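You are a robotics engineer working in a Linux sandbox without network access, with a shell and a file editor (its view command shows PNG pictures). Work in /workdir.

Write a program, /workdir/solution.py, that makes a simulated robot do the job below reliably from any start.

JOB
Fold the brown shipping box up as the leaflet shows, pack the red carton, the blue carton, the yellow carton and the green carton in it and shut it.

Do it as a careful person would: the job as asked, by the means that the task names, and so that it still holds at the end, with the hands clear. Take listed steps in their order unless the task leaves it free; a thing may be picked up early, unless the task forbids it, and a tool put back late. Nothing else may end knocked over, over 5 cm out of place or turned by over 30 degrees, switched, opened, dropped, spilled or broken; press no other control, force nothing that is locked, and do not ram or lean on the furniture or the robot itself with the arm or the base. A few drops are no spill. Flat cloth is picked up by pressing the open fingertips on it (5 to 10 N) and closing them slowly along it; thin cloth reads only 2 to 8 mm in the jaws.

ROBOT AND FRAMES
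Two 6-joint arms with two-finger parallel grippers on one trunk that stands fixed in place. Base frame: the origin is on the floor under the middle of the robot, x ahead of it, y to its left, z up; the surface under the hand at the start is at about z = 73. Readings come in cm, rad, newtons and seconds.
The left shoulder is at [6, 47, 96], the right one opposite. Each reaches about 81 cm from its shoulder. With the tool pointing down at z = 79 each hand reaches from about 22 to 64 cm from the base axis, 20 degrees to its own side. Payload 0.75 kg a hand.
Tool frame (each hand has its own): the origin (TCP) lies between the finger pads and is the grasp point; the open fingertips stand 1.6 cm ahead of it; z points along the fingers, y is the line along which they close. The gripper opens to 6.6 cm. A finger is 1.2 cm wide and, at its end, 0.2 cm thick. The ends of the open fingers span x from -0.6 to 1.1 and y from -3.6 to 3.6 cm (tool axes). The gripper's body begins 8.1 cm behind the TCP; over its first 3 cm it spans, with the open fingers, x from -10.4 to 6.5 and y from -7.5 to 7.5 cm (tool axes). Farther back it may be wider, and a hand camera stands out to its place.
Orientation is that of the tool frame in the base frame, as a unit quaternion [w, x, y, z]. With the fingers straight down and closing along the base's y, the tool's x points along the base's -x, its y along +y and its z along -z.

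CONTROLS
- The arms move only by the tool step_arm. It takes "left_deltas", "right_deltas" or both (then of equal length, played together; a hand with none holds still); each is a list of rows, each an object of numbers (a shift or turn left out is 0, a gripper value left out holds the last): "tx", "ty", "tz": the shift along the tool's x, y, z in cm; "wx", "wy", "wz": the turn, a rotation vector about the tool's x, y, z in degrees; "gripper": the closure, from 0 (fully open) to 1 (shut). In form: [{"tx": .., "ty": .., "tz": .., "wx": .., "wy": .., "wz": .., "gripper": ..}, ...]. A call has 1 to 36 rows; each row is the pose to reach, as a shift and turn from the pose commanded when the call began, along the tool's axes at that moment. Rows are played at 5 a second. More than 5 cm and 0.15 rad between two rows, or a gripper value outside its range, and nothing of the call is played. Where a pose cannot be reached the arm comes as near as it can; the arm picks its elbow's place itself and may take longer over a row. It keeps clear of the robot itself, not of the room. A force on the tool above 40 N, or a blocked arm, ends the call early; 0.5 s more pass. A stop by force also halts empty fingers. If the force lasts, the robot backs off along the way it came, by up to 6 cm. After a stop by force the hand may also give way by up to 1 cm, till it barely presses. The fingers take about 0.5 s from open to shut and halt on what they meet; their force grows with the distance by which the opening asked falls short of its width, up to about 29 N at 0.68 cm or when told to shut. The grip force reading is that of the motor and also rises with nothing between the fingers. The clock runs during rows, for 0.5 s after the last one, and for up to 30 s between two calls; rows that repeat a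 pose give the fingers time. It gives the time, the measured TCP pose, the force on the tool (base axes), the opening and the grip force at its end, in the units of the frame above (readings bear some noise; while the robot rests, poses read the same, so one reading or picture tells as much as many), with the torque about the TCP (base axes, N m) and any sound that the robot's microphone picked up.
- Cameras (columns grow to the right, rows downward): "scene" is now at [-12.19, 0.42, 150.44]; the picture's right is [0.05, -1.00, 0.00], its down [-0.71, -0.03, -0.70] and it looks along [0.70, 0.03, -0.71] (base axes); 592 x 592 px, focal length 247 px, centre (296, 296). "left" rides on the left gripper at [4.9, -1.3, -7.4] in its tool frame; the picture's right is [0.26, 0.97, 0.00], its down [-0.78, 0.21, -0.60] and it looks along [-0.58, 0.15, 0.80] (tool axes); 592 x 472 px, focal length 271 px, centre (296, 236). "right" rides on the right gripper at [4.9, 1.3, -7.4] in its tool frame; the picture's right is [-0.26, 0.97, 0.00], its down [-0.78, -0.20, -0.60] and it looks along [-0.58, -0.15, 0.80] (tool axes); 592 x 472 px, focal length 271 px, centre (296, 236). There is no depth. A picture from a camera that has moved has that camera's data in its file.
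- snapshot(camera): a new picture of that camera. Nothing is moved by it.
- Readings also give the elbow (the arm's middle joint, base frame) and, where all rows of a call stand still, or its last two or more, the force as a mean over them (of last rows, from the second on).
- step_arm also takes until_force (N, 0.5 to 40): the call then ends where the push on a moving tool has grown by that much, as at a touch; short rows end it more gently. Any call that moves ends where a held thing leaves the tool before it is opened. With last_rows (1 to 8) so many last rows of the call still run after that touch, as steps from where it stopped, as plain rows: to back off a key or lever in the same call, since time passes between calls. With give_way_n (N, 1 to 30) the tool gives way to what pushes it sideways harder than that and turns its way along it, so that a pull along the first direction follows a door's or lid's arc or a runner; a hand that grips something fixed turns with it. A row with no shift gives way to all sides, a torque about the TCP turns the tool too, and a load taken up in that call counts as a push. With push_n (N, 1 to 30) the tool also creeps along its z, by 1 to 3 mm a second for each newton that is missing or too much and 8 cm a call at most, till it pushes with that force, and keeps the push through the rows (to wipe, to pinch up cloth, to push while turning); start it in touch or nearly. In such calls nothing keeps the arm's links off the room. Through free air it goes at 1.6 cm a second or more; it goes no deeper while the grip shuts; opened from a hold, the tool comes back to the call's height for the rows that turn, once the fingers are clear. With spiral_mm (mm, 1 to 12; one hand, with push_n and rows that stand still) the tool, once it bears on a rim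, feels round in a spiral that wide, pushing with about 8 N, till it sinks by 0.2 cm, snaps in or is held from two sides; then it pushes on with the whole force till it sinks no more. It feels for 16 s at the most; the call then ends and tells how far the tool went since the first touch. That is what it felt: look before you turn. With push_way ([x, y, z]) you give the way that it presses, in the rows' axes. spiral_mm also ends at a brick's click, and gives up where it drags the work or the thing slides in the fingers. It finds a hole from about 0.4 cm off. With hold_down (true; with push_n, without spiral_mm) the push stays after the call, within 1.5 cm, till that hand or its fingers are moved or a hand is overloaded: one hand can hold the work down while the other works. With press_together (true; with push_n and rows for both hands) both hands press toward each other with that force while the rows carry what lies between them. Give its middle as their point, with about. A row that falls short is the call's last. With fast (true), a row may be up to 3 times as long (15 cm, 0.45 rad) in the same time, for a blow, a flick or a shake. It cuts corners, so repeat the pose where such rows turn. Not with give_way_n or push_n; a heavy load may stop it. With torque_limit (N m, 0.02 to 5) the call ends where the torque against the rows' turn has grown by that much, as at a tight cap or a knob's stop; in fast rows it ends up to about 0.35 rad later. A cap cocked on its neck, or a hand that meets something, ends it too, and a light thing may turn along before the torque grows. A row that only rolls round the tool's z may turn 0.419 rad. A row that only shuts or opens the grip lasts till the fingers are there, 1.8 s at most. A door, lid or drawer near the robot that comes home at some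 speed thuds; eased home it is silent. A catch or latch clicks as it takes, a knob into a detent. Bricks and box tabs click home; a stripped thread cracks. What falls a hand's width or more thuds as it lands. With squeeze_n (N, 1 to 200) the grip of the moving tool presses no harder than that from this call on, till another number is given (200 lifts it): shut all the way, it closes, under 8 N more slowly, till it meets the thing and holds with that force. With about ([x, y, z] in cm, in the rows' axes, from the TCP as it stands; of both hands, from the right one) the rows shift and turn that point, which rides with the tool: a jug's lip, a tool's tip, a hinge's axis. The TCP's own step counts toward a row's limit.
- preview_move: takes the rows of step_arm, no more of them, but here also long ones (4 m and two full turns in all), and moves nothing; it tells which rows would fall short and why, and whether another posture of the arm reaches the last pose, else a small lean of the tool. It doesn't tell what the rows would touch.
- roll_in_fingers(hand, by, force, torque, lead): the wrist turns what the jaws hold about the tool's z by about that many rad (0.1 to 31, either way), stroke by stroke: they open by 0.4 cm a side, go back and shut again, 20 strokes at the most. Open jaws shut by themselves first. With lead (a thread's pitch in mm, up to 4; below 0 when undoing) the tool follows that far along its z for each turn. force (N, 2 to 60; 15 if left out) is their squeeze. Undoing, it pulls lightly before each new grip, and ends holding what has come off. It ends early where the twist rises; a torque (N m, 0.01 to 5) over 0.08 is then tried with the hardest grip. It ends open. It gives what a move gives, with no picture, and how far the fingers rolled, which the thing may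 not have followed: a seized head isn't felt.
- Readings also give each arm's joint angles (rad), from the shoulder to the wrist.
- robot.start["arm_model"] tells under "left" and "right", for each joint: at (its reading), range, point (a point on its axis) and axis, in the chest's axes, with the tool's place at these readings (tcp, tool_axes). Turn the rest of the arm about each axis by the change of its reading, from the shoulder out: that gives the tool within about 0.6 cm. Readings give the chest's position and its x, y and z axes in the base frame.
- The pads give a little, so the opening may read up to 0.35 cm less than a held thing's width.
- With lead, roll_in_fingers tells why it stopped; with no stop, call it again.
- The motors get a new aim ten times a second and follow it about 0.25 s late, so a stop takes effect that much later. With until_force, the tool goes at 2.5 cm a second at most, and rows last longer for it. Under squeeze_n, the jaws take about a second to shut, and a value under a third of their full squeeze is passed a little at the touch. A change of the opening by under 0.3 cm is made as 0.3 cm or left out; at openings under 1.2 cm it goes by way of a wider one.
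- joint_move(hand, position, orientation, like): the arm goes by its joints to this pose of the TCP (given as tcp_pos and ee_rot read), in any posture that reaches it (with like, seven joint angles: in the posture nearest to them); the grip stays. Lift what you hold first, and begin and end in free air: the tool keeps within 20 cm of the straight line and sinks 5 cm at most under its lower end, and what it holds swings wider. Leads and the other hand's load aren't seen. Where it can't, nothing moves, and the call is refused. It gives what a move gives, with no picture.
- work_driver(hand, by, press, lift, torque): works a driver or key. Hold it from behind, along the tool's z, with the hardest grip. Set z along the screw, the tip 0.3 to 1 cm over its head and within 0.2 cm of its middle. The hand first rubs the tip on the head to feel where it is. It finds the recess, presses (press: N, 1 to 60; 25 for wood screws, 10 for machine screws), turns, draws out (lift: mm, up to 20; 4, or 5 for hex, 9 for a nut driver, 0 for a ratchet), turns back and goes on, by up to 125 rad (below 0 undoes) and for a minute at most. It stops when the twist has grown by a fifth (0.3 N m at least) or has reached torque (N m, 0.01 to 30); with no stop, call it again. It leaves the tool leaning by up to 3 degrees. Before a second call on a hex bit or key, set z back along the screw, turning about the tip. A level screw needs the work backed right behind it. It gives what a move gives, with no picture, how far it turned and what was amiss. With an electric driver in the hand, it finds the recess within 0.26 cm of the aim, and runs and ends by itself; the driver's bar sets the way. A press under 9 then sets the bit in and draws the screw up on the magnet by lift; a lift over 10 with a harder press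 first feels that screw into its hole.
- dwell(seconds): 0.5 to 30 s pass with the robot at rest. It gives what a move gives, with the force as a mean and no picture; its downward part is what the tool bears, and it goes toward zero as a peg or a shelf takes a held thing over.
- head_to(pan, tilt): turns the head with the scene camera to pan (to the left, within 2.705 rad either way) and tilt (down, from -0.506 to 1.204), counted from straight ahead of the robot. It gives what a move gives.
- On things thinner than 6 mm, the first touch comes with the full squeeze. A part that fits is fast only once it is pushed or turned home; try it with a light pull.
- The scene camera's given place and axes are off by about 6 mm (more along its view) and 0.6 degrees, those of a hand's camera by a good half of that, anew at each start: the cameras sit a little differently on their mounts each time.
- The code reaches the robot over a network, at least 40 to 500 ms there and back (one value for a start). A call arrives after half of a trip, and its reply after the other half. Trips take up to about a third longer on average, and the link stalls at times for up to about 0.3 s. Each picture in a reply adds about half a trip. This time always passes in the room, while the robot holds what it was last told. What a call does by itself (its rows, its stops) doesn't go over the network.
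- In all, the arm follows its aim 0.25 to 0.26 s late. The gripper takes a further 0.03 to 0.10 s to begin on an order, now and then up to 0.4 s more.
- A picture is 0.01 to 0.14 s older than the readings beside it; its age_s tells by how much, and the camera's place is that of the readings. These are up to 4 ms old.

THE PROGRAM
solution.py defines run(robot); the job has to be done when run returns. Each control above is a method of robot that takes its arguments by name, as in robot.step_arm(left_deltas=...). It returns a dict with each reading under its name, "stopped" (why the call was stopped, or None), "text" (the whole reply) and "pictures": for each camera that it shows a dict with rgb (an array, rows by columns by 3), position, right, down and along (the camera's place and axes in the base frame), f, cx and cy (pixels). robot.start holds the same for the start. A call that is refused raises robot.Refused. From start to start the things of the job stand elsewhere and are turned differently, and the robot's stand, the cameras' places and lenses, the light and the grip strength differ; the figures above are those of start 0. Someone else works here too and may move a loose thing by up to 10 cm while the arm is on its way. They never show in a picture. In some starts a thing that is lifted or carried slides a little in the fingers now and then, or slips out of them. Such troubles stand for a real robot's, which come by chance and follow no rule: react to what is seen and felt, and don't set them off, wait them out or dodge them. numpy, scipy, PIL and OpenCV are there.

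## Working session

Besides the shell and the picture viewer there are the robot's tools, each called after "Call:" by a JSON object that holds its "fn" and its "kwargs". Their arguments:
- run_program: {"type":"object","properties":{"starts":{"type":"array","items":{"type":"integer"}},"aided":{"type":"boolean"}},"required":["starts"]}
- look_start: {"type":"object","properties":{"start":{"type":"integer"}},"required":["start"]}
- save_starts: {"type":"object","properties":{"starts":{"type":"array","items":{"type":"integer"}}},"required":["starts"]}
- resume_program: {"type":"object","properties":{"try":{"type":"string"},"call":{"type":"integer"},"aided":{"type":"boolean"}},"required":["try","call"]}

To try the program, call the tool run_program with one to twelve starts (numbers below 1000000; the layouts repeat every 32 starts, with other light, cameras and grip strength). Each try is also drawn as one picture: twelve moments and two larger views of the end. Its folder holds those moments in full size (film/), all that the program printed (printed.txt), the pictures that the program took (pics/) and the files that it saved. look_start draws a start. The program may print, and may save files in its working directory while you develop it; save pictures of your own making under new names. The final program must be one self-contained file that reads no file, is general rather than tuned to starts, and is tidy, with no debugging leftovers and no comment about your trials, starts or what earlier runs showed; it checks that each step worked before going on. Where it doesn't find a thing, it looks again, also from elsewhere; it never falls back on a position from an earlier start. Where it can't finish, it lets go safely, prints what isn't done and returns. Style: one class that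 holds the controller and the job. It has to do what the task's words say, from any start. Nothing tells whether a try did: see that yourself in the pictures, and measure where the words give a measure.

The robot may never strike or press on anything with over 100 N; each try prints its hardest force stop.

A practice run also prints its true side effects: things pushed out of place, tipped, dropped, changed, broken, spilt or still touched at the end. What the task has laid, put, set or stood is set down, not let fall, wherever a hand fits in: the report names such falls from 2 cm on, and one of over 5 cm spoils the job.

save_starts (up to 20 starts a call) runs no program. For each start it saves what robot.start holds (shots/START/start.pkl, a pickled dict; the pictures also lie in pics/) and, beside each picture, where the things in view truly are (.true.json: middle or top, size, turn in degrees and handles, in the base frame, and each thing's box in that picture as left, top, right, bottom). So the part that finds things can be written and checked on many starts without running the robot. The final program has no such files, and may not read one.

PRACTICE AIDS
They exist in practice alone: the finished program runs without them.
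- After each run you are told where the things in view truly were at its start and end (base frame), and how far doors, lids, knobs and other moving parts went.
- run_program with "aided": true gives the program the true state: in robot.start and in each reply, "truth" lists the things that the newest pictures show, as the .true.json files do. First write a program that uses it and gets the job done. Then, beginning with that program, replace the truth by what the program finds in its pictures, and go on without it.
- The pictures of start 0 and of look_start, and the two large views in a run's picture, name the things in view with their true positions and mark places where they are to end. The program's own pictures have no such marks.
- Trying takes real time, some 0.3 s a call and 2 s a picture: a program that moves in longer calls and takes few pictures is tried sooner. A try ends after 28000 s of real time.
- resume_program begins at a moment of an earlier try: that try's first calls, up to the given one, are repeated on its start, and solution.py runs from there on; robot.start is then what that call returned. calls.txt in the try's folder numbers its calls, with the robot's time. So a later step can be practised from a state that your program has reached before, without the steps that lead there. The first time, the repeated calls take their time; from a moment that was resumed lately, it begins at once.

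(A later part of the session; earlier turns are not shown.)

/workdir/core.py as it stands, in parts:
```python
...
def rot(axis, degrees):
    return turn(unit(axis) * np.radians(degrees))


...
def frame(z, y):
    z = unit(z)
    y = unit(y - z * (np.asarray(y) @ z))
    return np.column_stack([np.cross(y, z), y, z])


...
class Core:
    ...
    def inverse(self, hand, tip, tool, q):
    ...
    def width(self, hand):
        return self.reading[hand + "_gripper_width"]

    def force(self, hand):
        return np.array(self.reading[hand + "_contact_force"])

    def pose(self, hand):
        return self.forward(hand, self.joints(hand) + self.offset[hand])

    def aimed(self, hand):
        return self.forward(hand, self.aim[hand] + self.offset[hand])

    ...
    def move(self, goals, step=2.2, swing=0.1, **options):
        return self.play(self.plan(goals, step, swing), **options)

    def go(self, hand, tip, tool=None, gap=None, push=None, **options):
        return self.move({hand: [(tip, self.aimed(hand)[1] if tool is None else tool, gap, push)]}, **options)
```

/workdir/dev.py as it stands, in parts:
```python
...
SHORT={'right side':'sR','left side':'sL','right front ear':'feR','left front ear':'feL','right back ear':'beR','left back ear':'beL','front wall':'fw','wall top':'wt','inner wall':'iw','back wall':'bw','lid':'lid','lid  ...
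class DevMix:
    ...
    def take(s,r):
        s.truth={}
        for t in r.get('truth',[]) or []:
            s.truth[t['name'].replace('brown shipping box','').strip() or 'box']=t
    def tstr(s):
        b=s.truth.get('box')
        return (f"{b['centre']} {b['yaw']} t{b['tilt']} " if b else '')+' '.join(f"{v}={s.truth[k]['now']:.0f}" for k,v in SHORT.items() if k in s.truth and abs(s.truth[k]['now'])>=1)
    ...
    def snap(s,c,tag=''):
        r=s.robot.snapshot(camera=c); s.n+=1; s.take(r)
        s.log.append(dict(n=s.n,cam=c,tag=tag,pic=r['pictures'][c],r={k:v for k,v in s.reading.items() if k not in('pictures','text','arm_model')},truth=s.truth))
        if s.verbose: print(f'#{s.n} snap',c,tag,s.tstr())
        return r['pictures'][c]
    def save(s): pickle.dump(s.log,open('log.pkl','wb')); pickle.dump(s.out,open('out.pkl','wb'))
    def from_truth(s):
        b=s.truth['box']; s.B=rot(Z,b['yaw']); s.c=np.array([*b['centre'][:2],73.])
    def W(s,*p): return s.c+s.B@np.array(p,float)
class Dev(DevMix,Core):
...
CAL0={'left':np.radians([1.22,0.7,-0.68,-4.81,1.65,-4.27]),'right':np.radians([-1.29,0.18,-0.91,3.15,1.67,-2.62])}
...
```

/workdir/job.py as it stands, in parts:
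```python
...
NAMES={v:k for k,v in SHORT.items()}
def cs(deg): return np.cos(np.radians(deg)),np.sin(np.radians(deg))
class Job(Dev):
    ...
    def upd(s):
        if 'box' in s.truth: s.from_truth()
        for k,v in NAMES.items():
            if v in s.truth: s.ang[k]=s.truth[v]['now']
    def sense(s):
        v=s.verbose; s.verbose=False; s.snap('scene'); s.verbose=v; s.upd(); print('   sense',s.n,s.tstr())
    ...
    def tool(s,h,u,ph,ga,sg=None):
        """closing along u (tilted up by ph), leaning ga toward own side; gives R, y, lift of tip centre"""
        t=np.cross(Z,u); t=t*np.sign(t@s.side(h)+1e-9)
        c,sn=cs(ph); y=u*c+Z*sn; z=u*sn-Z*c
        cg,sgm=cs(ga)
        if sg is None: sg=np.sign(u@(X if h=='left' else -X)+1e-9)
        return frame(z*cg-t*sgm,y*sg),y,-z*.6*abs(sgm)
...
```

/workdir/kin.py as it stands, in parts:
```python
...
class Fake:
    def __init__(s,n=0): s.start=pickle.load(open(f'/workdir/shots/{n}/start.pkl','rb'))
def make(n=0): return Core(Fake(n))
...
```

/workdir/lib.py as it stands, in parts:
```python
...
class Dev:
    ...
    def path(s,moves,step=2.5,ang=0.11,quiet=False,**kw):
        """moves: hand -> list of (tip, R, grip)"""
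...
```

```bash
cd /workdir
cat > solution.py <<'EOF'
import sys; sys.path.insert(0,'/workdir')
from job import *
def run(robot):
    s=Job(robot); s.verbose=False
    def pinch(h,key,hinge,out,L,th1,ga,P,S,dph=0,sg=None):
        s.upd(); H=s.W(*hinge,0); u=s.B@out; g0=6.6
        def outer(x,z,ph,g,P=0,S=0):
            R,y,o=s.tool(h,u,ph,ga,sg); return (H+u*x+Z*z-y*g/2+o,R,g,-P*Z-S*u)
        def tips():
            p,R=s.pose(h); y=R[:,1]*np.sign(R[:,1]@u); p=p-s.tool(h,u,0,ga,sg)[2]
            return p+y*s.width(h)/2-H,p-y*s.width(h)/2-H
        def st(): 
            o,i=tips(); return f"[{o@u:.2f} {o[2]:.2f}|{i[2]:.2f} w{s.width(h):.1f}/{s.reading[h+'_finger_force']:.0f} F{s.force(h)@u:.0f},{s.force(h)[2]:.0f} th{s.truth[NAMES[key]]['now']:.1f}]"
        s.move({h:[outer(L+.7,2,2,g0)]})
        s.move({h:[outer(L+.7,.55,2,g0),outer(L+.7,.55,2,g0,P)]},step=.6); zi=tips()[1][2]
        s.move({h:[outer(L+.7,.55,2,g0),outer(L+.7,0,-6,g0),outer(L+.7,0,-6,g0,6)]},step=.6); zo=tips()[0][2]
        ph=np.degrees(np.arcsin((zo-zi)/g0))+dph
        s.move({h:[outer(L+.7,zo,-6,g0),outer(L-.4,zo,-6,g0)]},step=.4)
        x=tips()[0]@u
        def inner(a,ph,g,P=0,S=0,sq=0,up=0):
            R,y,o=s.tool(h,u,ph,ga,sg); return (H+u*(x-L-a)+Z*(zi+up)+y*g/2+o,R,max(0,g-sq),-P*Z-S*u)
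        a=g0-L
        s.move({h:[inner(a,ph,g0),inner(a,ph,g0,P)]}); o=f"zi{zi:.2f} zo{zo:.2f} ph{ph:.1f} "+st()
        s.move({h:[inner(a-.35,ph,g0-.35,P,S,.3)]}); o+=st()
        def edge(th,a):
            c,sn=cs(th); D=np.array([L*c+.15*sn+a,L*sn-.15*c+.15+zo-zi])
            return np.degrees(np.arctan2(D[1],D[0])),np.linalg.norm(D)
        for th,k in ((th1*.4,.45),(th1,.65)):
            s.move({h:[inner(a-k,*edge(th,a-k),P,S,.35)]},swing=.04); o+=st()
        print(ga,P,S,dph,o)
        ph,g=edge(th,a-k)
        s.move({h:[inner(a-k,ph,g+.2,4),inner(a-k-.3,ph,6.6,0,up=.5),inner(a-k-.3,0,6.6,0,up=3)]},step=.5)
        s.sense()
    try:
        for ga,P,S,dph in ((0,15,4,0),(25,15,4,0),(25,15,4,-.7),(25,11,3,0),(35,15,4,0)):
            pinch('left','sR',(9.65,-5),X,4.78,11,ga,P,S,dph)
        pinch('right','sR',(9.65,3),X,4.78,11,25,15,4)
        pinch('left','sR',(9.65,-5),X,4.78,24,25,15,4)
    finally: s.save()
EOF
sed -i "s/        pinch('right','sR'/        s.go('left',[35,30,90],DOWN)\n        pinch('right','sR'/; s/        pinch('left','sR',(9.65,-5),X,4.78,24/        s.go('right',[35,-30,90],DOWN)\n        pinch('left','sR',(9.65,-5),X,4.78,24/" solution.py; tail -12 solution.py
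```

```text
        print(ga,P,S,dph,o)
        ph,g=edge(th,a-k)
        s.move({h:[inner(a-k,ph,g+.2,4),inner(a-k-.3,ph,6.6,0,up=.5),inner(a-k-.3,0,6.6,0,up=3)]},step=.5)
        s.sense()
    try:
        for ga,P,S,dph in ((0,15,4,0),(25,15,4,0),(25,15,4,-.7),(25,11,3,0),(35,15,4,0)):
            pinch('left','sR',(9.65,-5),X,4.78,11,ga,P,S,dph)
        s.go('left',[35,30,90],DOWN)
        pinch('right','sR',(9.65,3),X,4.78,11,25,15,4)
        s.go('right',[35,-30,90],DOWN)
        pinch('left','sR',(9.65,-5),X,4.78,24,25,15,4)
    finally: s.save()
```

Call:
{"fn": "run_program", "kwargs": {"starts": [0], "aided": true}}

```text
start 0: the program ran to its end; ended at 135 s after 72 calls; force stops 0; side effects: none; picture: runs/025_start0/film.png
truly, at the start (base frame, cm): brown shipping box middle [43.1, 3.1, 73.1], turned 161.0 degrees; red carton middle [51.0, 33.5, 74.2], turned -124.0 degrees; brown shipping box inside top [43.1, 3.0, 73.3], turned 161.0 degrees; blue carton middle [40.9, 43.4, 74.2], turned 110.0 degrees; yellow carton middle [37.6, -35.3, 73.9], turned 110.0 degrees; green carton middle [61.9, -40.6, 74.1], turned -74.0 degrees; brown shipping box lid middle [36.3, -16.4, 73.1], turned to 0.0 degrees (shut 90.0, open 0.0); brown shipping box back wall middle [39.6, -6.9, 73.1], turned to -0.0 degrees (shut 90.0, open 0.0); brown shipping box left lid wing middle [46.6, -20.3, 73.1], turned to 0.0 degrees (shut 90.0, open 0.0); brown shipping box right front ear middle [35.3, 17.2, 73.1], turned to -0.0 degrees (shut 90.0, open 0.0); brown shipping box lid flap middle [33.1, -25.4, 73.1], turned to 0.0 degrees (shut 90.0, open 0.0); brown shipping box left back ear middle [51.0, -10.8, 73.1], turned to 0.0 degrees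 (shut 90.0, open 0.0); brown shipping box right lid wing middle [25.8, -13.0, 73.1], turned to 0.0 degrees (shut 90.0, open 0.0); brown shipping box wall top middle [47.5, 15.7, 73.1], turned to -0.0 degrees (shut 90.0, open 0.0); brown shipping box front wall middle [46.6, 13.1, 73.1], turned to -0.0 degrees (shut 90.0, open 0.0); brown shipping box inner wall middle [48.4, 18.2, 73.1], turned to -0.0 degrees (shut 90.0, open 0.0)
truly, at the end (base frame, cm): brown shipping box middle [46.9, 0.9, 73.2], turned 156.0 degrees; red carton middle [51.0, 33.5, 74.2], turned -124.0 degrees; brown shipping box inside top [46.9, 0.8, 73.3], turned 156.0 degrees; blue carton middle [40.9, 43.4, 74.2], turned 110.0 degrees; yellow carton middle [37.6, -35.3, 73.9], turned 110.0 degrees; green carton middle [61.9, -40.6, 74.1], turned -74.0 degrees; brown shipping box right front ear middle [40.2, 15.6, 73.2], turned to 0.6 degrees (shut 90.0, open 0.0); brown shipping box right side middle [35.9, 5.7, 73.2], turned to 0.0 degrees (shut 90.0, open 0.0); brown shipping box front wall middle [51.2, 10.6, 73.2], turned to 0.1 degrees (shut 90.0, open 0.0); brown shipping box wall top middle [52.3, 13.1, 73.2], turned to -0.0 degrees (shut 90.0, open 0.0); brown shipping box right back ear middle [31.7, -3.9, 73.2], turned to 0.5 degrees (shut 90.0, open 0.0); brown shipping box inner wall middle [53.3, 15.6, 73.2], turned to -0.0 degrees (shut 90.0, open 0.0); brown shipping box lid flap middle [34.8, -26.8, 73.1], turned to 0.0 degrees (shut 90.0, open 0.0); brown shipping box back wall middle [42.7, -8.8, 73.2], turned to -0.0 degrees (shut 90.0, open 0.0); brown shipping box lid middle [38.7, -18.0, 73.1], turned to 0.0 degrees (shut 90.0, open 0.0); brown shipping box left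 lid wing middle [48.7, -22.7, 73.1], turned to 0.0 degrees (shut 90.0, open 0.0)
truly, parts that move: brown shipping box lid turns from 90 (shut) to 0 (open) degrees: 0 at the start, -0.1 to 0.1 on the way, 0 at the end; brown shipping box back wall turns from 90 (shut) to 0 (open) degrees: -0 at the start, -0.1 to 0.1 on the way, -0 at the end; brown shipping box left lid wing turns from 90 (shut) to 0 (open) degrees: 0 at the start, 0 to 0 on the way, 0 at the end; brown shipping box right front ear turns from 90 (shut) to 0 (open) degrees: -0 at the start, -0 to 0.6 on the way, 0.6 at the end; brown shipping box lid flap turns from 90 (shut) to 0 (open) degrees: 0 at the start, 0 to 0 on the way, 0 at the end; brown shipping box left back ear turns from 90 (shut) to 0 (open) degrees: 0 at the start, 0 to 0.2 on the way, 0.2 at the end; brown shipping box right lid wing turns from 90 (shut) to 0 (open) degrees: 0 at the start, 0 to 0 on the way, 0 at the end; brown shipping box wall top turns from 90 (shut) to 0 (open) degrees: -0 at the start, -0 to -0 on the way, -0 at the end
0 15 4 0 zi0.22 zo0.02 ph-1.7 [4.31 0.01|0.20 w6.6/0 F3,16 th0.1][4.14 -0.04|0.21 w6.1/4 F-4,6 th-0.0][4.11 0.31|0.19 w5.9/5 F10,15 th3.9][3.98 0.78|0.14 w5.9/7 F9,14 th10.1]
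   sense 10 [43.9, 2.8, 73.2] 160.0 t0 
25 15 4 0 zi0.27 zo0.17 ph-0.9 [4.14 0.16|0.31 w6.6/0 F2,14 th0.1][4.07 0.13|0.30 w6.2/7 F-0,8 th-0.0][4.06 0.47|0.31 w6.1/9 F9,14 th3.9][3.91 1.01|0.31 w6.0/11 F9,14 th10.5]
   sense 20 [44.7, 2.5, 73.2] 158.0 t0 
25 15 4 -0.7 zi0.28 zo0.18 ph-1.5 [4.11 0.33|0.47 w6.5/0 F1,14 th-0.1][4.01 0.34|0.51 w6.0/1 F-3,8 th-0.2][3.88 0.48|0.34 w5.9/0 F8,14 th0.0][3.55 0.94|0.30 w5.5/0 F7,12 th0.0]
   sense 30 [45.1, 2.2, 73.1] 158.0 t0 
25 11 3 0 zi0.34 zo0.18 ph-1.4 [4.30 0.33|0.48 w6.6/0 F3,12 th-0.1][4.07 0.35|0.53 w6.0/0 F-4,6 th-0.2][4.16 0.45|0.35 w5.9/0 F5,9 th0.0][3.85 0.89|0.25 w5.6/0 F6,10 th0.0]
   sense 40 [45.6, 1.9, 73.2] 157.0 t0 
35 15 4 0 zi0.39 zo0.28 ph-1.0 [4.13 0.42|0.53 w6.6/0 F-2,15 th-0.1][3.98 0.43|0.54 w6.0/0 F-4,8 th-0.1][3.77 0.53|0.38 w5.6/0 F10,16 th0.0][3.75 1.02|0.37 w5.6/0 F9,14 th0.0]
   sense 50 [45.8, 1.7, 73.2] 157.0 t0 
25 15 4 0 zi0.37 zo0.00 ph-3.2 [4.11 0.27|0.59 w6.6/0 F-1,15 th-0.1][4.08 0.25|0.56 w6.0/1 F2,17 th-0.2][3.80 0.31|0.36 w5.7/0 F3,10 th-0.0][3.69 0.74|0.32 w5.7/0 F3,14 th0.1]
   sense 61 [46.3, 1.3, 73.2] 157.0 t0 
25 15 4 0 zi0.25 zo0.17 ph-0.7 [4.09 0.29|0.35 w6.6/0 F0,16 th-0.2][3.93 0.36|0.42 w6.0/2 F-2,9 th-0.2][3.76 0.90|0.32 w5.9/0 F9,15 th0.0][3.16 1.93|0.34 w5.5/0 F6,13 th0.0]
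   sense 72 [46.9, 0.9, 73.2] 156.0 t0
```

```bash
cd /workdir && python3 - <<'EOF'
s=open('solution.py').read()
s=s.replace("s.move({h:[outer(L+.7,zo,-6,g0),outer(L-.4,zo,-6,g0)]},step=.4)","s.move({h:[outer(L+.7,zo,-6,g0,5),outer(L-.3,zo,-6,g0,5,2)]},step=.3)")
s=s.replace("s.move({h:[inner(a,ph,g0),inner(a,ph,g0,P)]})","s.move({h:[inner(a,ph,g0,6),inner(a,ph,g0,P)]})")
s=s.replace("((0,15,4,0),(25,15,4,0),(25,15,4,-.7),(25,11,3,0),(35,15,4,0))","((25,15,4,-.7),(25,11,3,0),(35,15,4,0),(25,15,4,.5),(15,15,4,0))")
open('solution.py','w').write(s)
EOF
```

```text
(no output)
```

Call:
{"fn": "run_program", "kwargs": {"starts": [0], "aided": true}}

```text
start 0: the program ran to its end; ended at 132 s after 72 calls; force stops 0; side effects: none; picture: runs/026_start0/film.png
truly, at the start (base frame, cm): brown shipping box middle [43.1, 3.1, 73.1], turned 161.0 degrees; red carton middle [51.0, 33.5, 74.2], turned -124.0 degrees; brown shipping box inside top [43.1, 3.0, 73.3], turned 161.0 degrees; blue carton middle [40.9, 43.4, 74.2], turned 110.0 degrees; yellow carton middle [37.6, -35.3, 73.9], turned 110.0 degrees; green carton middle [61.9, -40.6, 74.1], turned -74.0 degrees; brown shipping box lid middle [36.3, -16.4, 73.1], turned to 0.0 degrees (shut 90.0, open 0.0); brown shipping box back wall middle [39.6, -6.9, 73.1], turned to -0.0 degrees (shut 90.0, open 0.0); brown shipping box left lid wing middle [46.6, -20.3, 73.1], turned to 0.0 degrees (shut 90.0, open 0.0); brown shipping box right front ear middle [35.3, 17.2, 73.1], turned to -0.0 degrees (shut 90.0, open 0.0); brown shipping box lid flap middle [33.1, -25.4, 73.1], turned to 0.0 degrees (shut 90.0, open 0.0); brown shipping box left back ear middle [51.0, -10.8, 73.1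], turned to 0.0 degrees (shut 90.0, open 0.0); brown shipping box right lid wing middle [25.8, -13.0, 73.1], turned to 0.0 degrees (shut 90.0, open 0.0); brown shipping box wall top middle [47.5, 15.7, 73.1], turned to -0.0 degrees (shut 90.0, open 0.0); brown shipping box front wall middle [46.6, 13.1, 73.1], turned to -0.0 degrees (shut 90.0, open 0.0); brown shipping box inner wall middle [48.4, 18.2, 73.1], turned to -0.0 degrees (shut 90.0, open 0.0)
truly, at the end (base frame, cm): brown shipping box middle [46.6, 0.8, 73.2], turned 156.0 degrees; red carton middle [51.0, 33.5, 74.2], turned -124.0 degrees; brown shipping box inside top [46.5, 0.7, 73.3], turned 156.0 degrees; blue carton middle [40.9, 43.4, 74.2], turned 110.0 degrees; yellow carton middle [37.6, -35.3, 73.9], turned 110.0 degrees; green carton middle [61.9, -40.6, 74.1], turned -74.0 degrees; brown shipping box right side middle [35.5, 5.7, 73.2], turned to 0.0 degrees (shut 90.0, open 0.0); brown shipping box right front ear middle [39.9, 15.5, 73.2], turned to 0.0 degrees (shut 90.0, open 0.0); brown shipping box front wall middle [50.9, 10.5, 73.2], turned to 0.2 degrees (shut 90.0, open 0.0); brown shipping box wall top middle [52.0, 13.0, 73.2], turned to -0.0 degrees (shut 90.0, open 0.0); brown shipping box right back ear middle [31.3, -3.9, 73.2], turned to 0.1 degrees (shut 90.0, open 0.0); brown shipping box inner wall middle [53.1, 15.4, 73.2], turned to -0.0 degrees (shut 90.0, open 0.0); brown shipping box lid flap middle [34.3, -26.8, 73.1], turned to 0.0 degrees (shut 90.0, open 0.0); brown shipping box back wall middle [42.3, -8.8, 73.1], turned to -0.0 degrees (shut 90.0, open 0.0); brown shipping box lid middle [38.2, -18.0, 73.1], turned to 0.0 degrees (shut 90.0, open 0.0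); brown shipping box left lid wing middle [48.1, -22.8, 73.1], turned to 0.0 degrees (shut 90.0, open 0.0)
truly, parts that move: brown shipping box lid turns from 90 (shut) to 0 (open) degrees: 0 at the start, -0.1 to 0 on the way, 0 at the end; brown shipping box back wall turns from 90 (shut) to 0 (open) degrees: -0 at the start, -0 to 0.1 on the way, -0 at the end; brown shipping box left lid wing turns from 90 (shut) to 0 (open) degrees: 0 at the start, 0 to 0 on the way, 0 at the end; brown shipping box right front ear turns from 90 (shut) to 0 (open) degrees: -0 at the start, -0 to -0 on the way, 0 at the end; brown shipping box lid flap turns from 90 (shut) to 0 (open) degrees: 0 at the start, 0 to 0 on the way, 0 at the end; brown shipping box left back ear turns from 90 (shut) to 0 (open) degrees: 0 at the start, 0 to 0.1 on the way, 0.1 at the end; brown shipping box right lid wing turns from 90 (shut) to 0 (open) degrees: 0 at the start, 0 to 0.1 on the way, 0.1 at the end; brown shipping box wall top turns from 90 (shut) to 0 (open) degrees: -0 at the start, -0 to -0 on the way, -0 at the end
25 15 4 -0.7 zi0.37 zo0.16 ph-2.5 [4.70 0.12|0.41 w6.6/0 F1,13 th-0.0][4.66 0.19|0.46 w6.0/1 F-2,6 th0.3][4.58 0.42|0.34 w5.9/0 F9,14 th2.4][4.38 0.95|0.37 w5.9/8 F8,13 th8.3]
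   sense 10 [43.5, 2.8, 73.1] 160.0 t0 
25 11 3 0 zi0.35 zo0.20 ph-1.4 [4.51 0.09|0.30 w6.6/0 F5,11 th0.0][4.28 0.24|0.45 w6.2/6 F-3,4 th0.5][4.24 0.42|0.30 w5.9/4 F8,11 th3.9][4.16 0.99|0.34 w5.8/6 F7,9 th10.4]
   sense 20 [44.1, 2.5, 73.2] 159.0 t0 
35 15 4 0 zi0.40 zo0.23 ph-1.5 [4.52 0.18|0.39 w6.6/0 F6,15 th0.0][4.47 0.18|0.41 w6.2/6 F-1,8 th-0.0][4.32 0.45|0.41 w6.0/6 F9,16 th3.1][4.19 0.97|0.39 w5.9/10 F8,13 th9.7]
   sense 30 [44.7, 2.0, 73.2] 158.0 t0 
25 15 4 0.5 zi0.33 zo0.18 ph-0.8 [4.71 0.11|0.27 w6.6/0 F2,12 th0.0][4.59 0.17|0.36 w6.1/4 F-3,6 th-0.0][4.50 0.49|0.39 w5.9/4 F9,14 th3.4][4.48 0.98|0.32 w5.9/8 F8,13 th9.9]
   sense 40 [45.1, 1.7, 73.1] 157.0 t0 
15 15 4 0 zi0.22 zo0.09 ph-1.1 [4.70 0.09|0.23 w6.6/0 F5,13 th0.0][4.51 0.15|0.33 w6.2/6 F-3,7 th-0.0][4.42 0.45|0.31 w6.0/5 F10,14 th3.7][4.31 0.95|0.25 w5.9/12 F10,16 th10.5]
   sense 50 [45.7, 1.4, 73.2] 157.0 t0 
25 15 4 0 zi0.28 zo0.06 ph-1.9 [4.03 0.06|0.33 w6.6/0 F2,17 th0.1][3.94 -0.07|0.24 w6.3/10 F2,16 th0.0][3.89 0.35|0.27 w6.2/9 F3,14 th4.8][3.78 0.95|0.35 w6.0/11 F4,17 th11.1]
   sense 61 [46.2, 1.0, 73.2] 157.0 t0 
25 15 4 0 zi0.28 zo0.17 ph-0.9 [4.63 0.11|0.26 w6.6/0 F3,14 th0.0][4.53 0.14|0.32 w6.2/7 F-1,8 th-0.0][4.27 0.90|0.33 w6.0/8 F9,15 th8.9][3.61 1.89|0.31 w5.5/0 F8,14 th0.0]
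   sense 72 [46.6, 0.8, 73.2] 156.0 t0
```

```bash
cd /workdir && python3 - <<'EOF'
s=open('solution.py').read()
a=s.index("        for th,k in ((th1*.4"); b=s.index("        print(ga,P,S,dph,o)")
s=s[:a]+"""        for th in np.arange(4,th1+1,2.):
            k=.45+.015*th
            s.move({h:[inner(a-k,*edge(th,a-k),P,S,.35)]},swing=.02); o+=f" {s.truth[NAMES[key]]['now']:.0f}/{s.reading[h+'_finger_force']:.0f}/{np.linalg.norm(s.force(h)):.0f}"
            if th>8 and s.reading[h+'_finger_force']<1: break
"""+s[b:]
a=s.index("        for ga,P,S,dph in"); b=s.index("    finally")
s=s[:a]+"""        for P,S in ((11,3),(15,4),(15,8),(18,8),(20,10)):
            pinch('left','sR',(9.65,-5),X,4.78,30,25,P,S)
            if s.ang['sR']>4: break
        s.go('left',[35,30,90],DOWN)
        for P,S in ((11,3),(15,4),(15,8),(18,8),(20,10)):
            pinch('right','flap',(-3,28.25),Y,3.95,30,0,P,S,sg=1)
            if s.ang['flap']>4: break
"""+s[b:]
s=s.replace("g0=6.6\n","g0=min(6.6,L+1.9)\n")
open('solution.py','w').write(s)
EOF
```

```text
(no output)
```

Call:
{"fn": "run_program", "kwargs": {"starts": [0], "aided": true}}

```text
start 0: the program ran to its end; ended at 145 s after 90 calls; force stops 0; side effects: none; picture: runs/027_start0/film.png
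truly, at the start (base frame, cm): brown shipping box middle [43.1, 3.1, 73.1], turned 161.0 degrees; red carton middle [51.0, 33.5, 74.2], turned -124.0 degrees; brown shipping box inside top [43.1, 3.0, 73.3], turned 161.0 degrees; blue carton middle [40.9, 43.4, 74.2], turned 110.0 degrees; yellow carton middle [37.6, -35.3, 73.9], turned 110.0 degrees; green carton middle [61.9, -40.6, 74.1], turned -74.0 degrees; brown shipping box lid middle [36.3, -16.4, 73.1], turned to 0.0 degrees (shut 90.0, open 0.0); brown shipping box back wall middle [39.6, -6.9, 73.1], turned to -0.0 degrees (shut 90.0, open 0.0); brown shipping box left lid wing middle [46.6, -20.3, 73.1], turned to 0.0 degrees (shut 90.0, open 0.0); brown shipping box right front ear middle [35.3, 17.2, 73.1], turned to -0.0 degrees (shut 90.0, open 0.0); brown shipping box lid flap middle [33.1, -25.4, 73.1], turned to 0.0 degrees (shut 90.0, open 0.0); brown shipping box left back ear middle [51.0, -10.8, 73.1], turned to 0.0 degrees (shut 90.0, open 0.0); brown shipping box right lid wing middle [25.8, -13.0, 73.1], turned to 0.0 degrees (shut 90.0, open 0.0); brown shipping box wall top middle [47.5, 15.7, 73.1], turned to -0.0 degrees (shut 90.0, open 0.0); brown shipping box front wall middle [46.6, 13.1, 73.1], turned to -0.0 degrees (shut 90.0, open 0.0); brown shipping box inner wall middle [48.4, 18.2, 73.1], turned to -0.0 degrees (shut 90.0, open 0.0)
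truly, at the end (base frame, cm): brown shipping box middle [45.5, 5.5, 73.2], turned 160.0 degrees; red carton middle [51.0, 33.5, 74.2], turned -124.0 degrees; brown shipping box inside top [45.5, 5.4, 73.3], turned 160.0 degrees; blue carton middle [40.9, 43.4, 74.2], turned 110.0 degrees; yellow carton middle [37.6, -35.3, 73.9], turned 110.0 degrees; brown shipping box lid flap middle [35.4, -22.9, 73.4], turned to 6.4 degrees (shut 90.0, open 0.0); brown shipping box lid middle [38.6, -13.9, 73.1], turned to 0.0 degrees (shut 90.0, open 0.0); brown shipping box left lid wing middle [48.9, -17.9, 73.2], turned to 0.2 degrees (shut 90.0, open 0.0); brown shipping box right lid wing middle [28.1, -10.5, 73.2], turned to 0.2 degrees (shut 90.0, open 0.0); brown shipping box right front ear middle [37.8, 19.7, 73.6], turned to 0.0 degrees (shut 90.0, open 0.0); brown shipping box back wall middle [42.0, -4.4, 73.2], turned to -0.0 degrees (shut 90.0, open 0.0); brown shipping box left back ear middle [53.3, -8.4, 73.2], turned to 0.3 degrees (shut 90.0, open 0.0); brown shipping box right back ear middle [30.7, -0.4, 73.6], turned to 0.0 degrees (shut 90.0, open 0.0); brown shipping box inner wall middle [50.9, 20.6, 73.2], turned to -0.0 degrees (shut 90.0, open 0.0); brown shipping box wall top middle [50.0, 18.1, 73.2], turned to -0.0 degrees (shut 90.0, open 0.0); brown shipping box front wall middle [49.1, 15.5, 73.2], turned to 0.0 degrees (shut 90.0, open 0.0)
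truly, parts that move: brown shipping box lid turns from 90 (shut) to 0 (open) degrees: 0 at the start, 0 to 0 on the way, 0 at the end; brown shipping box back wall turns from 90 (shut) to 0 (open) degrees: -0 at the start, -0.1 to -0 on the way, -0 at the end; brown shipping box left lid wing turns from 90 (shut) to 0 (open) degrees: 0 at the start, 0 to 0.2 on the way, 0.2 at the end; brown shipping box right front ear turns from 90 (shut) to 0 (open) degrees: -0 at the start, -0 to -0 on the way, 0 at the end; brown shipping box lid flap turns from 90 (shut) to 0 (open) degrees: 0 at the start, 0 to 22.5 on the way, 6.4 at the end; brown shipping box left back ear turns from 90 (shut) to 0 (open) degrees: 0 at the start, 0 to 0.3 on the way, 0.3 at the end; brown shipping box right lid wing turns from 90 (shut) to 0 (open) degrees: 0 at the start, 0 to 0.2 on the way, 0.2 at the end; brown shipping box wall top turns from 90 (shut) to 0 (open) degrees: -0 at the start, -0 to -0 on the way, -0 at the end
25 11 3 0 zi0.36 zo0.17 ph-1.6 [4.75 0.13|0.35 w6.6/0 F2,8 th0.0][4.71 0.17|0.38 w6.2/4 F-3,3 th0.2] 3/4/12 5/7/12 7/7/13 9/6/13 11/6/12 12/7/12 0/0/11
   sense 15 [43.6, 2.8, 73.1] 160.0 t0 
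25 15 4 0 zi0.33 zo0.22 ph-1.0 [4.45 0.15|0.32 w6.6/0 F4,13 th0.0][4.35 0.11|0.28 w6.2/6 F-1,8 th-0.0] 4/9/18 6/9/16 8/9/14 9/8/13 11/10/16 13/9/17 15/8/17 17/8/17 20/8/19 21/7/20 23/9/17 25/8/19 28/6/20 29/6/20
   sense 37 [44.3, 2.4, 73.2] 160.0 t0 sR=10
0 11 3 0 zi0.39 zo0.13 ph-2.5 [3.59 0.11|0.36 w5.8/0 F6,8 th0.1][3.31 0.12|0.36 w5.3/4 F-2,6 th0.5] 4/4/10 6/5/11 8/5/13 9/4/12 11/8/12 13/8/13 15/7/11 1/0/11
   sense 54 [44.6, 3.4, 73.2] 160.0 t0 flap=1
0 15 4 0 zi0.38 zo0.20 ph-1.7 [3.48 0.18|0.34 w5.9/0 F4,14 th1.1][3.41 0.19|0.38 w5.5/10 F-1,9 th1.0] 4/12/17 7/12/17 8/12/15 11/11/15 11/6/14 13/6/14 14/5/15 1/0/14
   sense 70 [44.9, 4.2, 73.2] 160.0 t0 flap=1
0 15 8 0 zi0.39 zo0.19 ph-2.0 [3.49 0.19|0.37 w5.9/0 F6,13 th1.3][3.01 0.12|0.36 w5.3/4 F-0,3 th0.7] 4/8/11 5/6/12 7/6/11 9/6/12 11/5/12 13/5/11 15/8/13 16/7/11 18/6/13 21/8/14 22/7/14 6/0/12
   sense 90 [45.5, 5.5, 73.2] 160.0 t0 flap=6
```

```bash
cd /workdir
cat > job.py <<'EOF'
from dev import *
NAMES={v:k for k,v in SHORT.items()}
def cs(deg): return np.cos(np.radians(deg)),np.sin(np.radians(deg))
class Job(Dev):
    def __init__(s,robot):
        Dev.__init__(s,robot); s.offset=CAL0; s.ang={k:0. for k in NAMES}; s.upd()
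    def upd(s):
        if 'box' in s.truth: s.from_truth()
        for k,v in NAMES.items():
            if v in s.truth: s.ang[k]=s.truth[v]['now']
    def sense(s):
        v=s.verbose; s.verbose=False; s.snap('scene'); s.verbose=v; s.upd(); print('   sense',s.n,s.tstr())
    def wait(s,t):
        r=s.robot.dwell(seconds=t); s.n+=1; s.take(r); s.upd()
    def grip(s,h): return s.reading[h+'_finger_force']
    def side(s,h): return Y if h=='left' else -Y
    def margin(s,h,poses):
        q=s.aim[h]+s.offset[h]; lo,hi=(s.model[h]['range']+s.offset[h][:,None]).T; lo[2]=.2; m=9
        for p in poses:
            q,e=s.inverse(h,p[0],p[1],q); m=min(m,(q-lo).min(),(hi-q).min(),9 if e<.05 else -e)
        return m
    def best(s,h,poses,options,enough=.25):
        ms=[]
        for o in options:
            ms.append(s.margin(h,poses(o)))
            if ms[-1]>enough: break
        k=int(np.argmax(ms)); print('   option',options[k],round(ms[k],2)); return options[k]
    def tool(s,h,u,ph,ga,sg=None):
        t=np.cross(Z,u); t=t*np.sign(t@(np.array([6,47*s.side(h)[1],0])-s.c)+1e-9)
        c,sn=cs(ph); y=u*c+Z*sn; z=u*sn-Z*c
        cg,sgm=cs(ga)
        if sg is None: sg=np.sign(u@(X+s.side(h)*.5)*(1 if h=='left' else -1)+1e-9)
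        return frame(z*cg-t*sgm,y*sg),y,-z*.6*abs(sgm)
    def jaw(s,h,H,u,ga,x,z,ph,g,P=0,S=0,sq=0,end=1):
        """end=+1: outer fingertip at (x,z) from the hinge, -1: inner fingertip"""
        R,y,o=s.tool(h,u,ph,ga); return (H+u*x+Z*z-end*y*g/2+o,R,max(0,g-sq),-P*Z-S*u)
    def tips(s,h,H,u,ga):
        p,R=s.pose(h); y=R[:,1]*np.sign(R[:,1]@u); p=p-s.tool(h,u,0,ga)[2]-H
        return p+y*s.width(h)/2,p-y*s.width(h)/2
    def pinch(s,h,key,hinge,out,L,th1=28,P=20,S=8):
        s.upd(); H=s.W(*hinge,0); u=s.B@out; g0=min(6.6,L+1.9)
        ga=s.best(h,lambda ga:[s.jaw(h,H,u,ga,L+.7,3,2,g0),s.jaw(h,H,u,ga,L+.7,0,-6,g0),s.jaw(h,H,u,ga,L-1.5,2,22,g0)],(0,12,24,35))
        outer=lambda *a,**k:s.jaw(h,H,u,ga,*a,**k); tips=lambda:s.tips(h,H,u,ga)
        v=s.verbose; s.verbose=False
        s.move({h:[outer(L+.7,3,2,g0)]})
        s.move({h:[outer(L+.7,.55,2,g0),outer(L+.7,.55,2,g0,15)]},step=.6); zi=tips()[1][2]
        s.move({h:[outer(L+.7,.55,2,g0),outer(L+.7,0,-6,g0),outer(L+.7,0,-6,g0,6)]},step=.6); zo=tips()[0][2]
        ph=np.degrees(np.arcsin((zo-zi)/g0))
        s.move({h:[outer(L+.7,zo,-6,g0,5),outer(L-.3,zo,-6,g0,5,2)]},step=.3)
        x=tips()[0]@u; a=g0-L
        inner=lambda a,*r,up=0:s.jaw(h,H,u,ga,x-L-a,zi+up,*r,end=-1)
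        s.move({h:[inner(a,ph,g0,6),inner(a,ph,g0,P)]})
        s.move({h:[inner(a-.35,ph,g0-.35,P,S,.3)]}); o=''
        def edge(th,a):
            c,sn=cs(th); D=np.array([L*c+.15*sn+a,L*sn-.15*c+.15+zo-zi])
            return np.degrees(np.arctan2(D[1],D[0])),np.linalg.norm(D)
        for th in np.arange(4,th1+1,3.):
            k=.45+.015*th
            s.move({h:[inner(a-k,*edge(th,a-k),P,S,.35)]},swing=.015); o+=f" {s.truth[NAMES[key]]['now']:.0f}/{s.grip(h):.0f}/{np.linalg.norm(s.force(h)):.0f}"
            if th>8 and s.grip(h)<1: break
        print('pinch',o); ph,g=edge(th,a-k)
        s.move({h:[inner(a-k,ph,g+.2,4),inner(a-k-.3,ph,6.6,up=.5),inner(a-k-.5,0,6.6,up=4)]},step=.5)
        s.verbose=v; s.sense()
    def bite(s,h,key,hinge,out,L,th1,P=14,S=4,final=None):
        s.upd(); H=s.W(*hinge,0); u=s.B@out; th0=s.ang[key]
        c0,s0=cs(th0); sl=L*s0; E=L*c0; g0=min(6.6,E+2.2); a0=g0-E+.07*sl
        def edge(th,a):
            c,sn=cs(th); D=np.array([L*c+.15*sn+a,L*sn-.15*c-.15])
            g=np.sqrt(D@D-sl*sl); return np.degrees(np.arctan2(D[1],D[0])-np.arctan2(sl,g)),g-.07*sl
        ga=s.best(h,lambda ga:[s.jaw(h,H,u,ga,E+.9,sl+2,-3,g0),s.jaw(h,H,u,ga,E+.9,0,-3,g0),s.jaw(h,H,u,ga,-a0-.5,.3,*edge(th1,a0),end=-1)],(0,12,24,35))
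        outer=lambda *a,**k:s.jaw(h,H,u,ga,*a,**k)
        inner=lambda a,*r,up=0:s.jaw(h,H,u,ga,-.3-a,.3+up,*r,end=-1)
        v=s.verbose; s.verbose=False
        s.move({h:[outer(E+.9,sl+2,-3,g0)]})
        s.move({h:[outer(E+.9,.1,-4,g0),outer(E+.9,.05,-4,g0,4),outer(E-.3,.05,-4,g0,4),inner(a0,-2,g0,P)]},step=.5)
        s.verbose=v
        ths=np.linspace(th0,th1,6); As=np.linspace(a0,a0-.3,6)
        s.move({h:[inner(a,*edge(th,a),P,S,.3) for th,a in zip(ths,As)]},swing=.025); a=As[-1]; ph,g=edge(th1,a)
        if final is not None:
            s.move({h:[inner(a*(1-k)-.3*k,ph+(final-ph)*k,g*(1-k),P*(1-k/2),S) for k in np.linspace(.1,1,10)]},swing=.04,step=.3)
            s.move({h:[inner(-.3,0,0,3)]})
            return
        s.wait(1.5); print('   held',s.tstr())
        s.verbose=False
        s.move({h:[inner(a,ph,g+.2,6),inner(a-.3,ph-5,6.6,2),inner(a-.6,ph/2,6.6,up=.5),inner(a-.9,0,6.6,up=5)]},step=.5)
        s.verbose=v
        s.sense()
    def overfold(s,h,key,hinge,out,ph,t=2):
        s.upd(); H=s.W(*hinge,0); u=s.B@out
        at=lambda ga,ph,g=0,P=0,r=.5:s.jaw(h,H,u,ga,-r*cs(ph)[1],.15+r*cs(ph)[0],ph,0,P,0,-g)
        ga=s.best(h,lambda ga:[at(ga,0),at(ga,ph)],(0,12,24,35))
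        s.move({h:[at(ga,0,3,r=6)]})
        s.move({h:[at(ga,0,3,r=1),at(ga,0,0,r=1)]})
        s.move({h:[at(ga,p,0,4,1) for p in np.linspace(0,ph,6)]},swing=.06)
        s.wait(t); print('   held',s.tstr())
        s.move({h:[at(ga,p,0,0,1) for p in np.linspace(ph,0,6)]+[at(ga,0,3,r=1),at(ga,0,3,r=6)]}); s.sense()
    def carry(s,h,c,yaw):
        s.upd(); p,R=s.aimed(h); T=rot(Z,(yaw-s.truth['box']['yaw']+180)%360-180)
        s.go(h,np.array([*c,73])+T@(p-s.c)+.1*Z,T@R,step=1,swing=.04)
    def leave(s,h,up=6):
        s.go(h,s.aimed(h)[0],gap=3); s.go(h,s.aimed(h)[0]+up*Z); s.sense()
EOF
cat > solution.py <<'EOF'
import sys; sys.path.insert(0,'/workdir')
from job import *
def run(robot):
    d=Job(robot)
    try:
        h='left'
        for key,sx in (('sR',1),('sL',-1)):
            a=(h,key,(9.65*sx,-4.5),X*sx)
            d.pinch(*a,4.78)
            d.bite(*a,4.78,55)
            d.bite(*a,4.78,72,final=20)
            d.carry(h,(38.5,7),180); d.leave(h)
            d.overfold(*a,35)
            d.overfold(*a,48)
    finally: d.save()
EOF
```

```text
(no output)
```

Call:
{"fn": "run_program", "kwargs": {"starts": [0], "aided": true}}

```text
start 0: the program ran to its end; ended at 202 s after 88 calls; force stops 0; side effects: none; picture: runs/028_start0/film.png
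truly, at the start (base frame, cm): brown shipping box middle [43.1, 3.1, 73.1], turned 161.0 degrees; red carton middle [51.0, 33.5, 74.2], turned -124.0 degrees; brown shipping box inside top [43.1, 3.0, 73.3], turned 161.0 degrees; blue carton middle [40.9, 43.4, 74.2], turned 110.0 degrees; yellow carton middle [37.6, -35.3, 73.9], turned 110.0 degrees; green carton middle [61.9, -40.6, 74.1], turned -74.0 degrees; brown shipping box lid middle [36.3, -16.4, 73.1], turned to 0.0 degrees (shut 90.0, open 0.0); brown shipping box back wall middle [39.6, -6.9, 73.1], turned to -0.0 degrees (shut 90.0, open 0.0); brown shipping box left lid wing middle [46.6, -20.3, 73.1], turned to 0.0 degrees (shut 90.0, open 0.0); brown shipping box right front ear middle [35.3, 17.2, 73.1], turned to -0.0 degrees (shut 90.0, open 0.0); brown shipping box lid flap middle [33.1, -25.4, 73.1], turned to 0.0 degrees (shut 90.0, open 0.0); brown shipping box left back ear middle [51.0, -10.8, 73.1], turned to 0.0 degrees (shut 90.0, open 0.0); brown shipping box right lid wing middle [25.8, -13.0, 73.1], turned to 0.0 degrees (shut 90.0, open 0.0); brown shipping box wall top middle [47.5, 15.7, 73.1], turned to -0.0 degrees (shut 90.0, open 0.0); brown shipping box front wall middle [46.6, 13.1, 73.1], turned to -0.0 degrees (shut 90.0, open 0.0); brown shipping box inner wall middle [48.4, 18.2, 73.1], turned to -0.0 degrees (shut 90.0, open 0.0)
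truly, at the end (base frame, cm): brown shipping box middle [37.6, 6.3, 73.1], turned -178.0 degrees; red carton middle [51.0, 33.5, 74.2], turned -124.0 degrees; brown shipping box inside top [37.6, 6.1, 73.3], turned -178.0 degrees; blue carton middle [40.9, 43.4, 74.2], turned 110.0 degrees; yellow carton middle [37.6, -35.3, 73.9], turned 110.0 degrees; green carton middle [61.9, -40.6, 74.1], turned -74.0 degrees; brown shipping box left side middle [49.4, 6.7, 74.2], turned to 26.6 degrees (shut 90.0, open 0.0); brown shipping box left front ear middle [49.0, 17.4, 74.2], turned to 0.2 degrees (shut 90.0, open 0.0); brown shipping box front wall middle [37.2, 16.8, 73.2], turned to 0.5 degrees (shut 90.0, open 0.0); brown shipping box wall top middle [37.1, 19.6, 73.2], turned to -0.1 degrees (shut 90.0, open 0.0); brown shipping box left back ear middle [49.8, -3.8, 74.2], turned to 0.3 degrees (shut 90.0, open 0.0); brown shipping box inner wall middle [37.0, 22.3, 73.2], turned to -0.0 degrees (shut 90.0, open 0.0); brown shipping box back wall middle [38.0, -4.3, 73.1], turned to 0.0 degrees (shut 90.0, open 0.0); brown shipping box right side middle [26.1, 5.9, 74.7], turned to 40.3 degrees (shut 90.0, open 0.0); brown shipping box right front ear middle [25.8, 16.6, 74.7], turned to 0.1 degrees (shut 90.0, open 0.0); brown shipping box lid middle [38.3, -14.3, 73.1], turned to -0.0 degrees (shut 90.0, open 0.0)
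truly, parts that move: brown shipping box lid turns from 90 (shut) to 0 (open) degrees: 0 at the start, 0 to 0 on the way, -0 at the end; brown shipping box back wall turns from 90 (shut) to 0 (open) degrees: -0 at the start, -0 to -0 on the way, 0 at the end; brown shipping box left lid wing turns from 90 (shut) to 0 (open) degrees: 0 at the start, 0 to 0.1 on the way, 0.1 at the end; brown shipping box right front ear turns from 90 (shut) to 0 (open) degrees: -0 at the start, -0 to 0.1 on the way, 0.1 at the end; brown shipping box lid flap turns from 90 (shut) to 0 (open) degrees: 0 at the start, 0 to 0 on the way, -0 at the end; brown shipping box left back ear turns from 90 (shut) to 0 (open) degrees: 0 at the start, 0 to 0.3 on the way, 0.3 at the end; brown shipping box right lid wing turns from 90 (shut) to 0 (open) degrees: 0 at the start, 0 to 0 on the way, 0 at the end; brown shipping box wall top turns from 90 (shut) to 0 (open) degrees: -0 at the start, -0.1 to -0 on the way, -0.1 at the end
[ 8.54 -4.61  0.69] e[-0.18 -0.11 -0.29] F[ 5. -3.  2.] w0.0/23 | [38.9, 6.6, 73.1] 177.0 t0 sR=40
   held [38.9, 6.6, 73.1] 177.0 t0 sR=40
#43 L[ 9.51 -4.39  6.65] e[-0.14  0.11  0.25] F[ 1. -0. -4.] w3.0/0 | [38.8, 6.6, 73.1] 177.0 t0 sR=40
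   sense 44 [38.8, 6.6, 73.1] 177.0 t0 sR=40
   option 35 0.26
pinch  1/8/18 4/7/19 7/12/19 10/11/17 13/10/17 16/11/18 19/10/17 22/9/17 25/8/17
   sense 61 [38.1, 6.5, 73.2] 178.0 t0 sL=7
   option 12 0.23
#64 L[-9.85 -4.85  1.94] e[ 0.21 -0.35 -0.04] F[-3.  1. 10.] w5.5/3 | [37.5, 6.5, 73.1] 178.0 t0 sR=40 sL=52
   held [37.5, 6.5, 73.1] 178.0 t0 sR=40 sL=52
   sense 67 [37.8, 6.6, 73.1] 177.0 t0 sR=40 sL=25
   option 24 0.3
#70 L[-8.97 -4.49  1.85] e[0.48 0.01 0.09] F[-3. -3.  9.] w4.9/3 | [37.0, 6.6, 73.1] 178.0 t0 sR=40 sL=69
#71 L[-9.66 -4.05  2.02] e[-0.09  0.45  1.49] F[ 7. -7. 22.] w2.8/29 | [36.0, 6.4, 73.2] 176.0 t0 sR=40 sL=55
#72 L[-10.27  -3.93   2.22] e[-0.62  0.57  1.68] F[ 3. -1. 16.] w1.6/25 | [36.3, 6.4, 73.2] 175.0 t0 sR=40 sL=50
#73 L[-12.92  -5.63   2.33] e[-0.31  1.26  1.69] F[ 6.  1. 10.] w1.5/21 | [38.2, 6.2, 73.1] -179.0 t0 sR=40 sL=53
#74 L[-13.34  -6.54   1.7 ] e[-0.73  0.35  1.05] F[ 1. -0.  2.] w3.0/0 | [38.1, 6.3, 73.2] -179.0 t0 sR=40 sL=33
#75 L[-12.67  -6.97   6.4 ] e[-0.06 -0.08 -0.24] F[ 1. -0. -3.] w3.0/0 | [37.6, 6.3, 73.2] -178.0 t0 sL=32
   sense 76 [37.6, 6.3, 73.2] -178.0 t0 sL=32
   option 0 0.29
#77 L[-9.82 -4.58  6.22] e[-0.17 -0.08  0.07] F[ 6. -5.  0.] w3.0/0 | [37.6, 6.3, 73.2] -178.0 t0 sR=40 sL=32
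#78 L[-9.78 -4.35  1.16] e[-0.13  0.15  0.01] F[-1.  2.  2.] w0.0/23 | [37.6, 6.3, 73.1] -178.0 t0 sR=40 sL=27
#79 L[-8.96 -4.75  0.36] e[ 0.12 -0.25 -0.61] F[-2.  3. -1.] w0.0/23 | [37.6, 6.3, 73.1] -178.0 t0 sR=40 sL=27
   held [37.6, 6.3, 73.1] -178.0 t0 sR=40 sL=27
#81 L[-9.55 -4.55  5.88] e[ 0.1  -0.05 -0.27] F[-3.  3. -3.] w3.0/0 | [37.6, 6.3, 73.1] -178.0 t0 sR=40 sL=27
   sense 82 [37.6, 6.3, 73.1] -178.0 t0 sR=40 sL=27
   option 0 0.29
#83 L[-9.61 -4.57  6.04] e[ 0.04 -0.07 -0.11] F[-1.  1. -2.] w3.0/0 | [37.6, 6.3, 73.1] -178.0 t0 sR=40 sL=27
#84 L[-9.34 -4.73  0.76] e[ 0.31 -0.23 -0.39] F[ 6. -5.  2.] w0.0/23 | [37.6, 6.3, 73.1] -178.0 t0 sR=40 sL=27
#85 L[-8.77 -4.68  0.34] e[ 0.14 -0.18 -0.48] F[-1.  1.  1.] w0.0/23 | [37.6, 6.3, 73.1] -178.0 t0 sR=40 sL=27
   held [37.6, 6.3, 73.1] -178.0 t0 sR=40 sL=27
#87 L[-9.74 -4.6   5.84] e[-0.09 -0.1  -0.31] F[-1.  1. -3.] w3.0/0 | [37.6, 6.3, 73.1] -178.0 t0 sR=40 sL=27
   sense 88 [37.6, 6.3, 73.1] -178.0 t0 sR=40 sL=27
```

```bash
cd /workdir && head -24 runs/028_start0/printed.txt | cut -c1-170; sed -n 60,75p runs/028_start0/calls.txt | cut -c1-150
```

```text
   option 0 0.29
pinch  3/9/20 6/8/19 9/12/21 12/11/21 15/10/21 18/14/22 21/13/22 24/12/22 6/0/17
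   sense 17 [43.9, 2.8, 73.2] 161.0 t0 sR=6
   option 35 0.27
#20 L[ 9.5  -4.54  2.27] e[-0.42 -0.04  0.07] F[11. -2. 17.] w5.6/4 | [45.0, 2.4, 73.1] 160.0 t0 sR=51
   held [45.0, 2.4, 73.1] 160.0 t0 sR=51
   sense 23 [44.5, 2.6, 73.2] 161.0 t0 sR=25
   option 24 0.27
#26 L[ 9.08 -4.41  1.81] e[-0.37  0.09  0.04] F[ 9. -3. 16.] w5.0/4 | [45.5, 2.2, 73.1] 161.0 t0 sR=71
#27 L[ 8.51 -4.57  1.23] e[-1.05 -0.06  0.7 ] F[-9.  2.  4.] w0.4/5 | [46.0, 2.4, 73.1] 163.0 t0 sR=101
#28 L[ 9.21 -4.55  1.05] e[-0.44 -0.05  0.5 ] F[-6.  0.  2.] w0.4/5 | [45.7, 2.6, 73.1] 163.0 t0 sR=82
#29 L[19.19 -3.33  1.05] e[-0.46 -0.05  0.41] F[-4.  2. -2.] w0.4/4 | [38.2, 6.6, 73.2] 178.0 t0 sR=82
#30 L[19.46 -3.29  1.02] e[-0.19 -0.01  0.38] F[-4.  3. -4.] w3.0/0 | [38.8, 6.5, 73.2] 177.0 t0 sR=55
#31 L[19.41 -3.28  6.81] e[-0.24  0.    0.17] F[ 1. -0. -4.] w3.0/0 | [39.1, 6.6, 73.2] 177.0 t0 sR=52
   sense 32 [39.1, 6.6, 73.2] 177.0 t0 sR=52
   option 0 0.32
#33 L[ 9.46 -4.54  6.36] e[-0.19 -0.04  0.21] F[ 2. -4.  2.] w3.0/0 | [39.1, 6.6, 73.2] 177.0 t0 sR=52
#34 L[ 9.46 -4.51  1.29] e[-0.19 -0.01  0.14] F[-0. -0.  2.] w0.0/23 | [39.1, 6.6, 73.1] 177.0 t0 sR=40
#35 L[ 8.96 -4.53  0.67] e[-0.12 -0.03 -0.3 ] F[ 5. -4.  2.] w0.0/22 | [39.1, 6.6, 73.1] 177.0 t0 sR=40
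   held [39.1, 6.6, 73.1] 177.0 t0 sR=40
#37 L[ 9.54 -4.41  6.25] e[-0.11  0.09  0.1 ] F[ 0.  0. -3.] w3.0/0 | [38.9, 6.6, 73.2] 177.0 t0 sR=40
   sense 38 [38.9, 6.6, 73.2] 177.0 t0 sR=40
   option 24 0.3
#39 L[ 9.51 -4.53  6.63] e[-0.14 -0.03  0.24] F[-3.  3. -3.] w3.0/0 | [38.9, 6.6, 73.2] 177.0 t0 sR=40
60 131.7 s step_arm
61 132.0 s snapshot
62 134.1 s step_arm
63 137.1 s step_arm
64 143.6 s step_arm
65 146.0 s dwell
66 150.0 s step_arm
67 150.3 s snapshot
68 151.8 s step_arm
69 155.4 s step_arm
70 161.6 s step_arm
71 164.5 s step_arm
72 166.6 s step_arm
73 168.0 s step_arm
74 169.2 s step_arm
75 170.6 s step_arm
```

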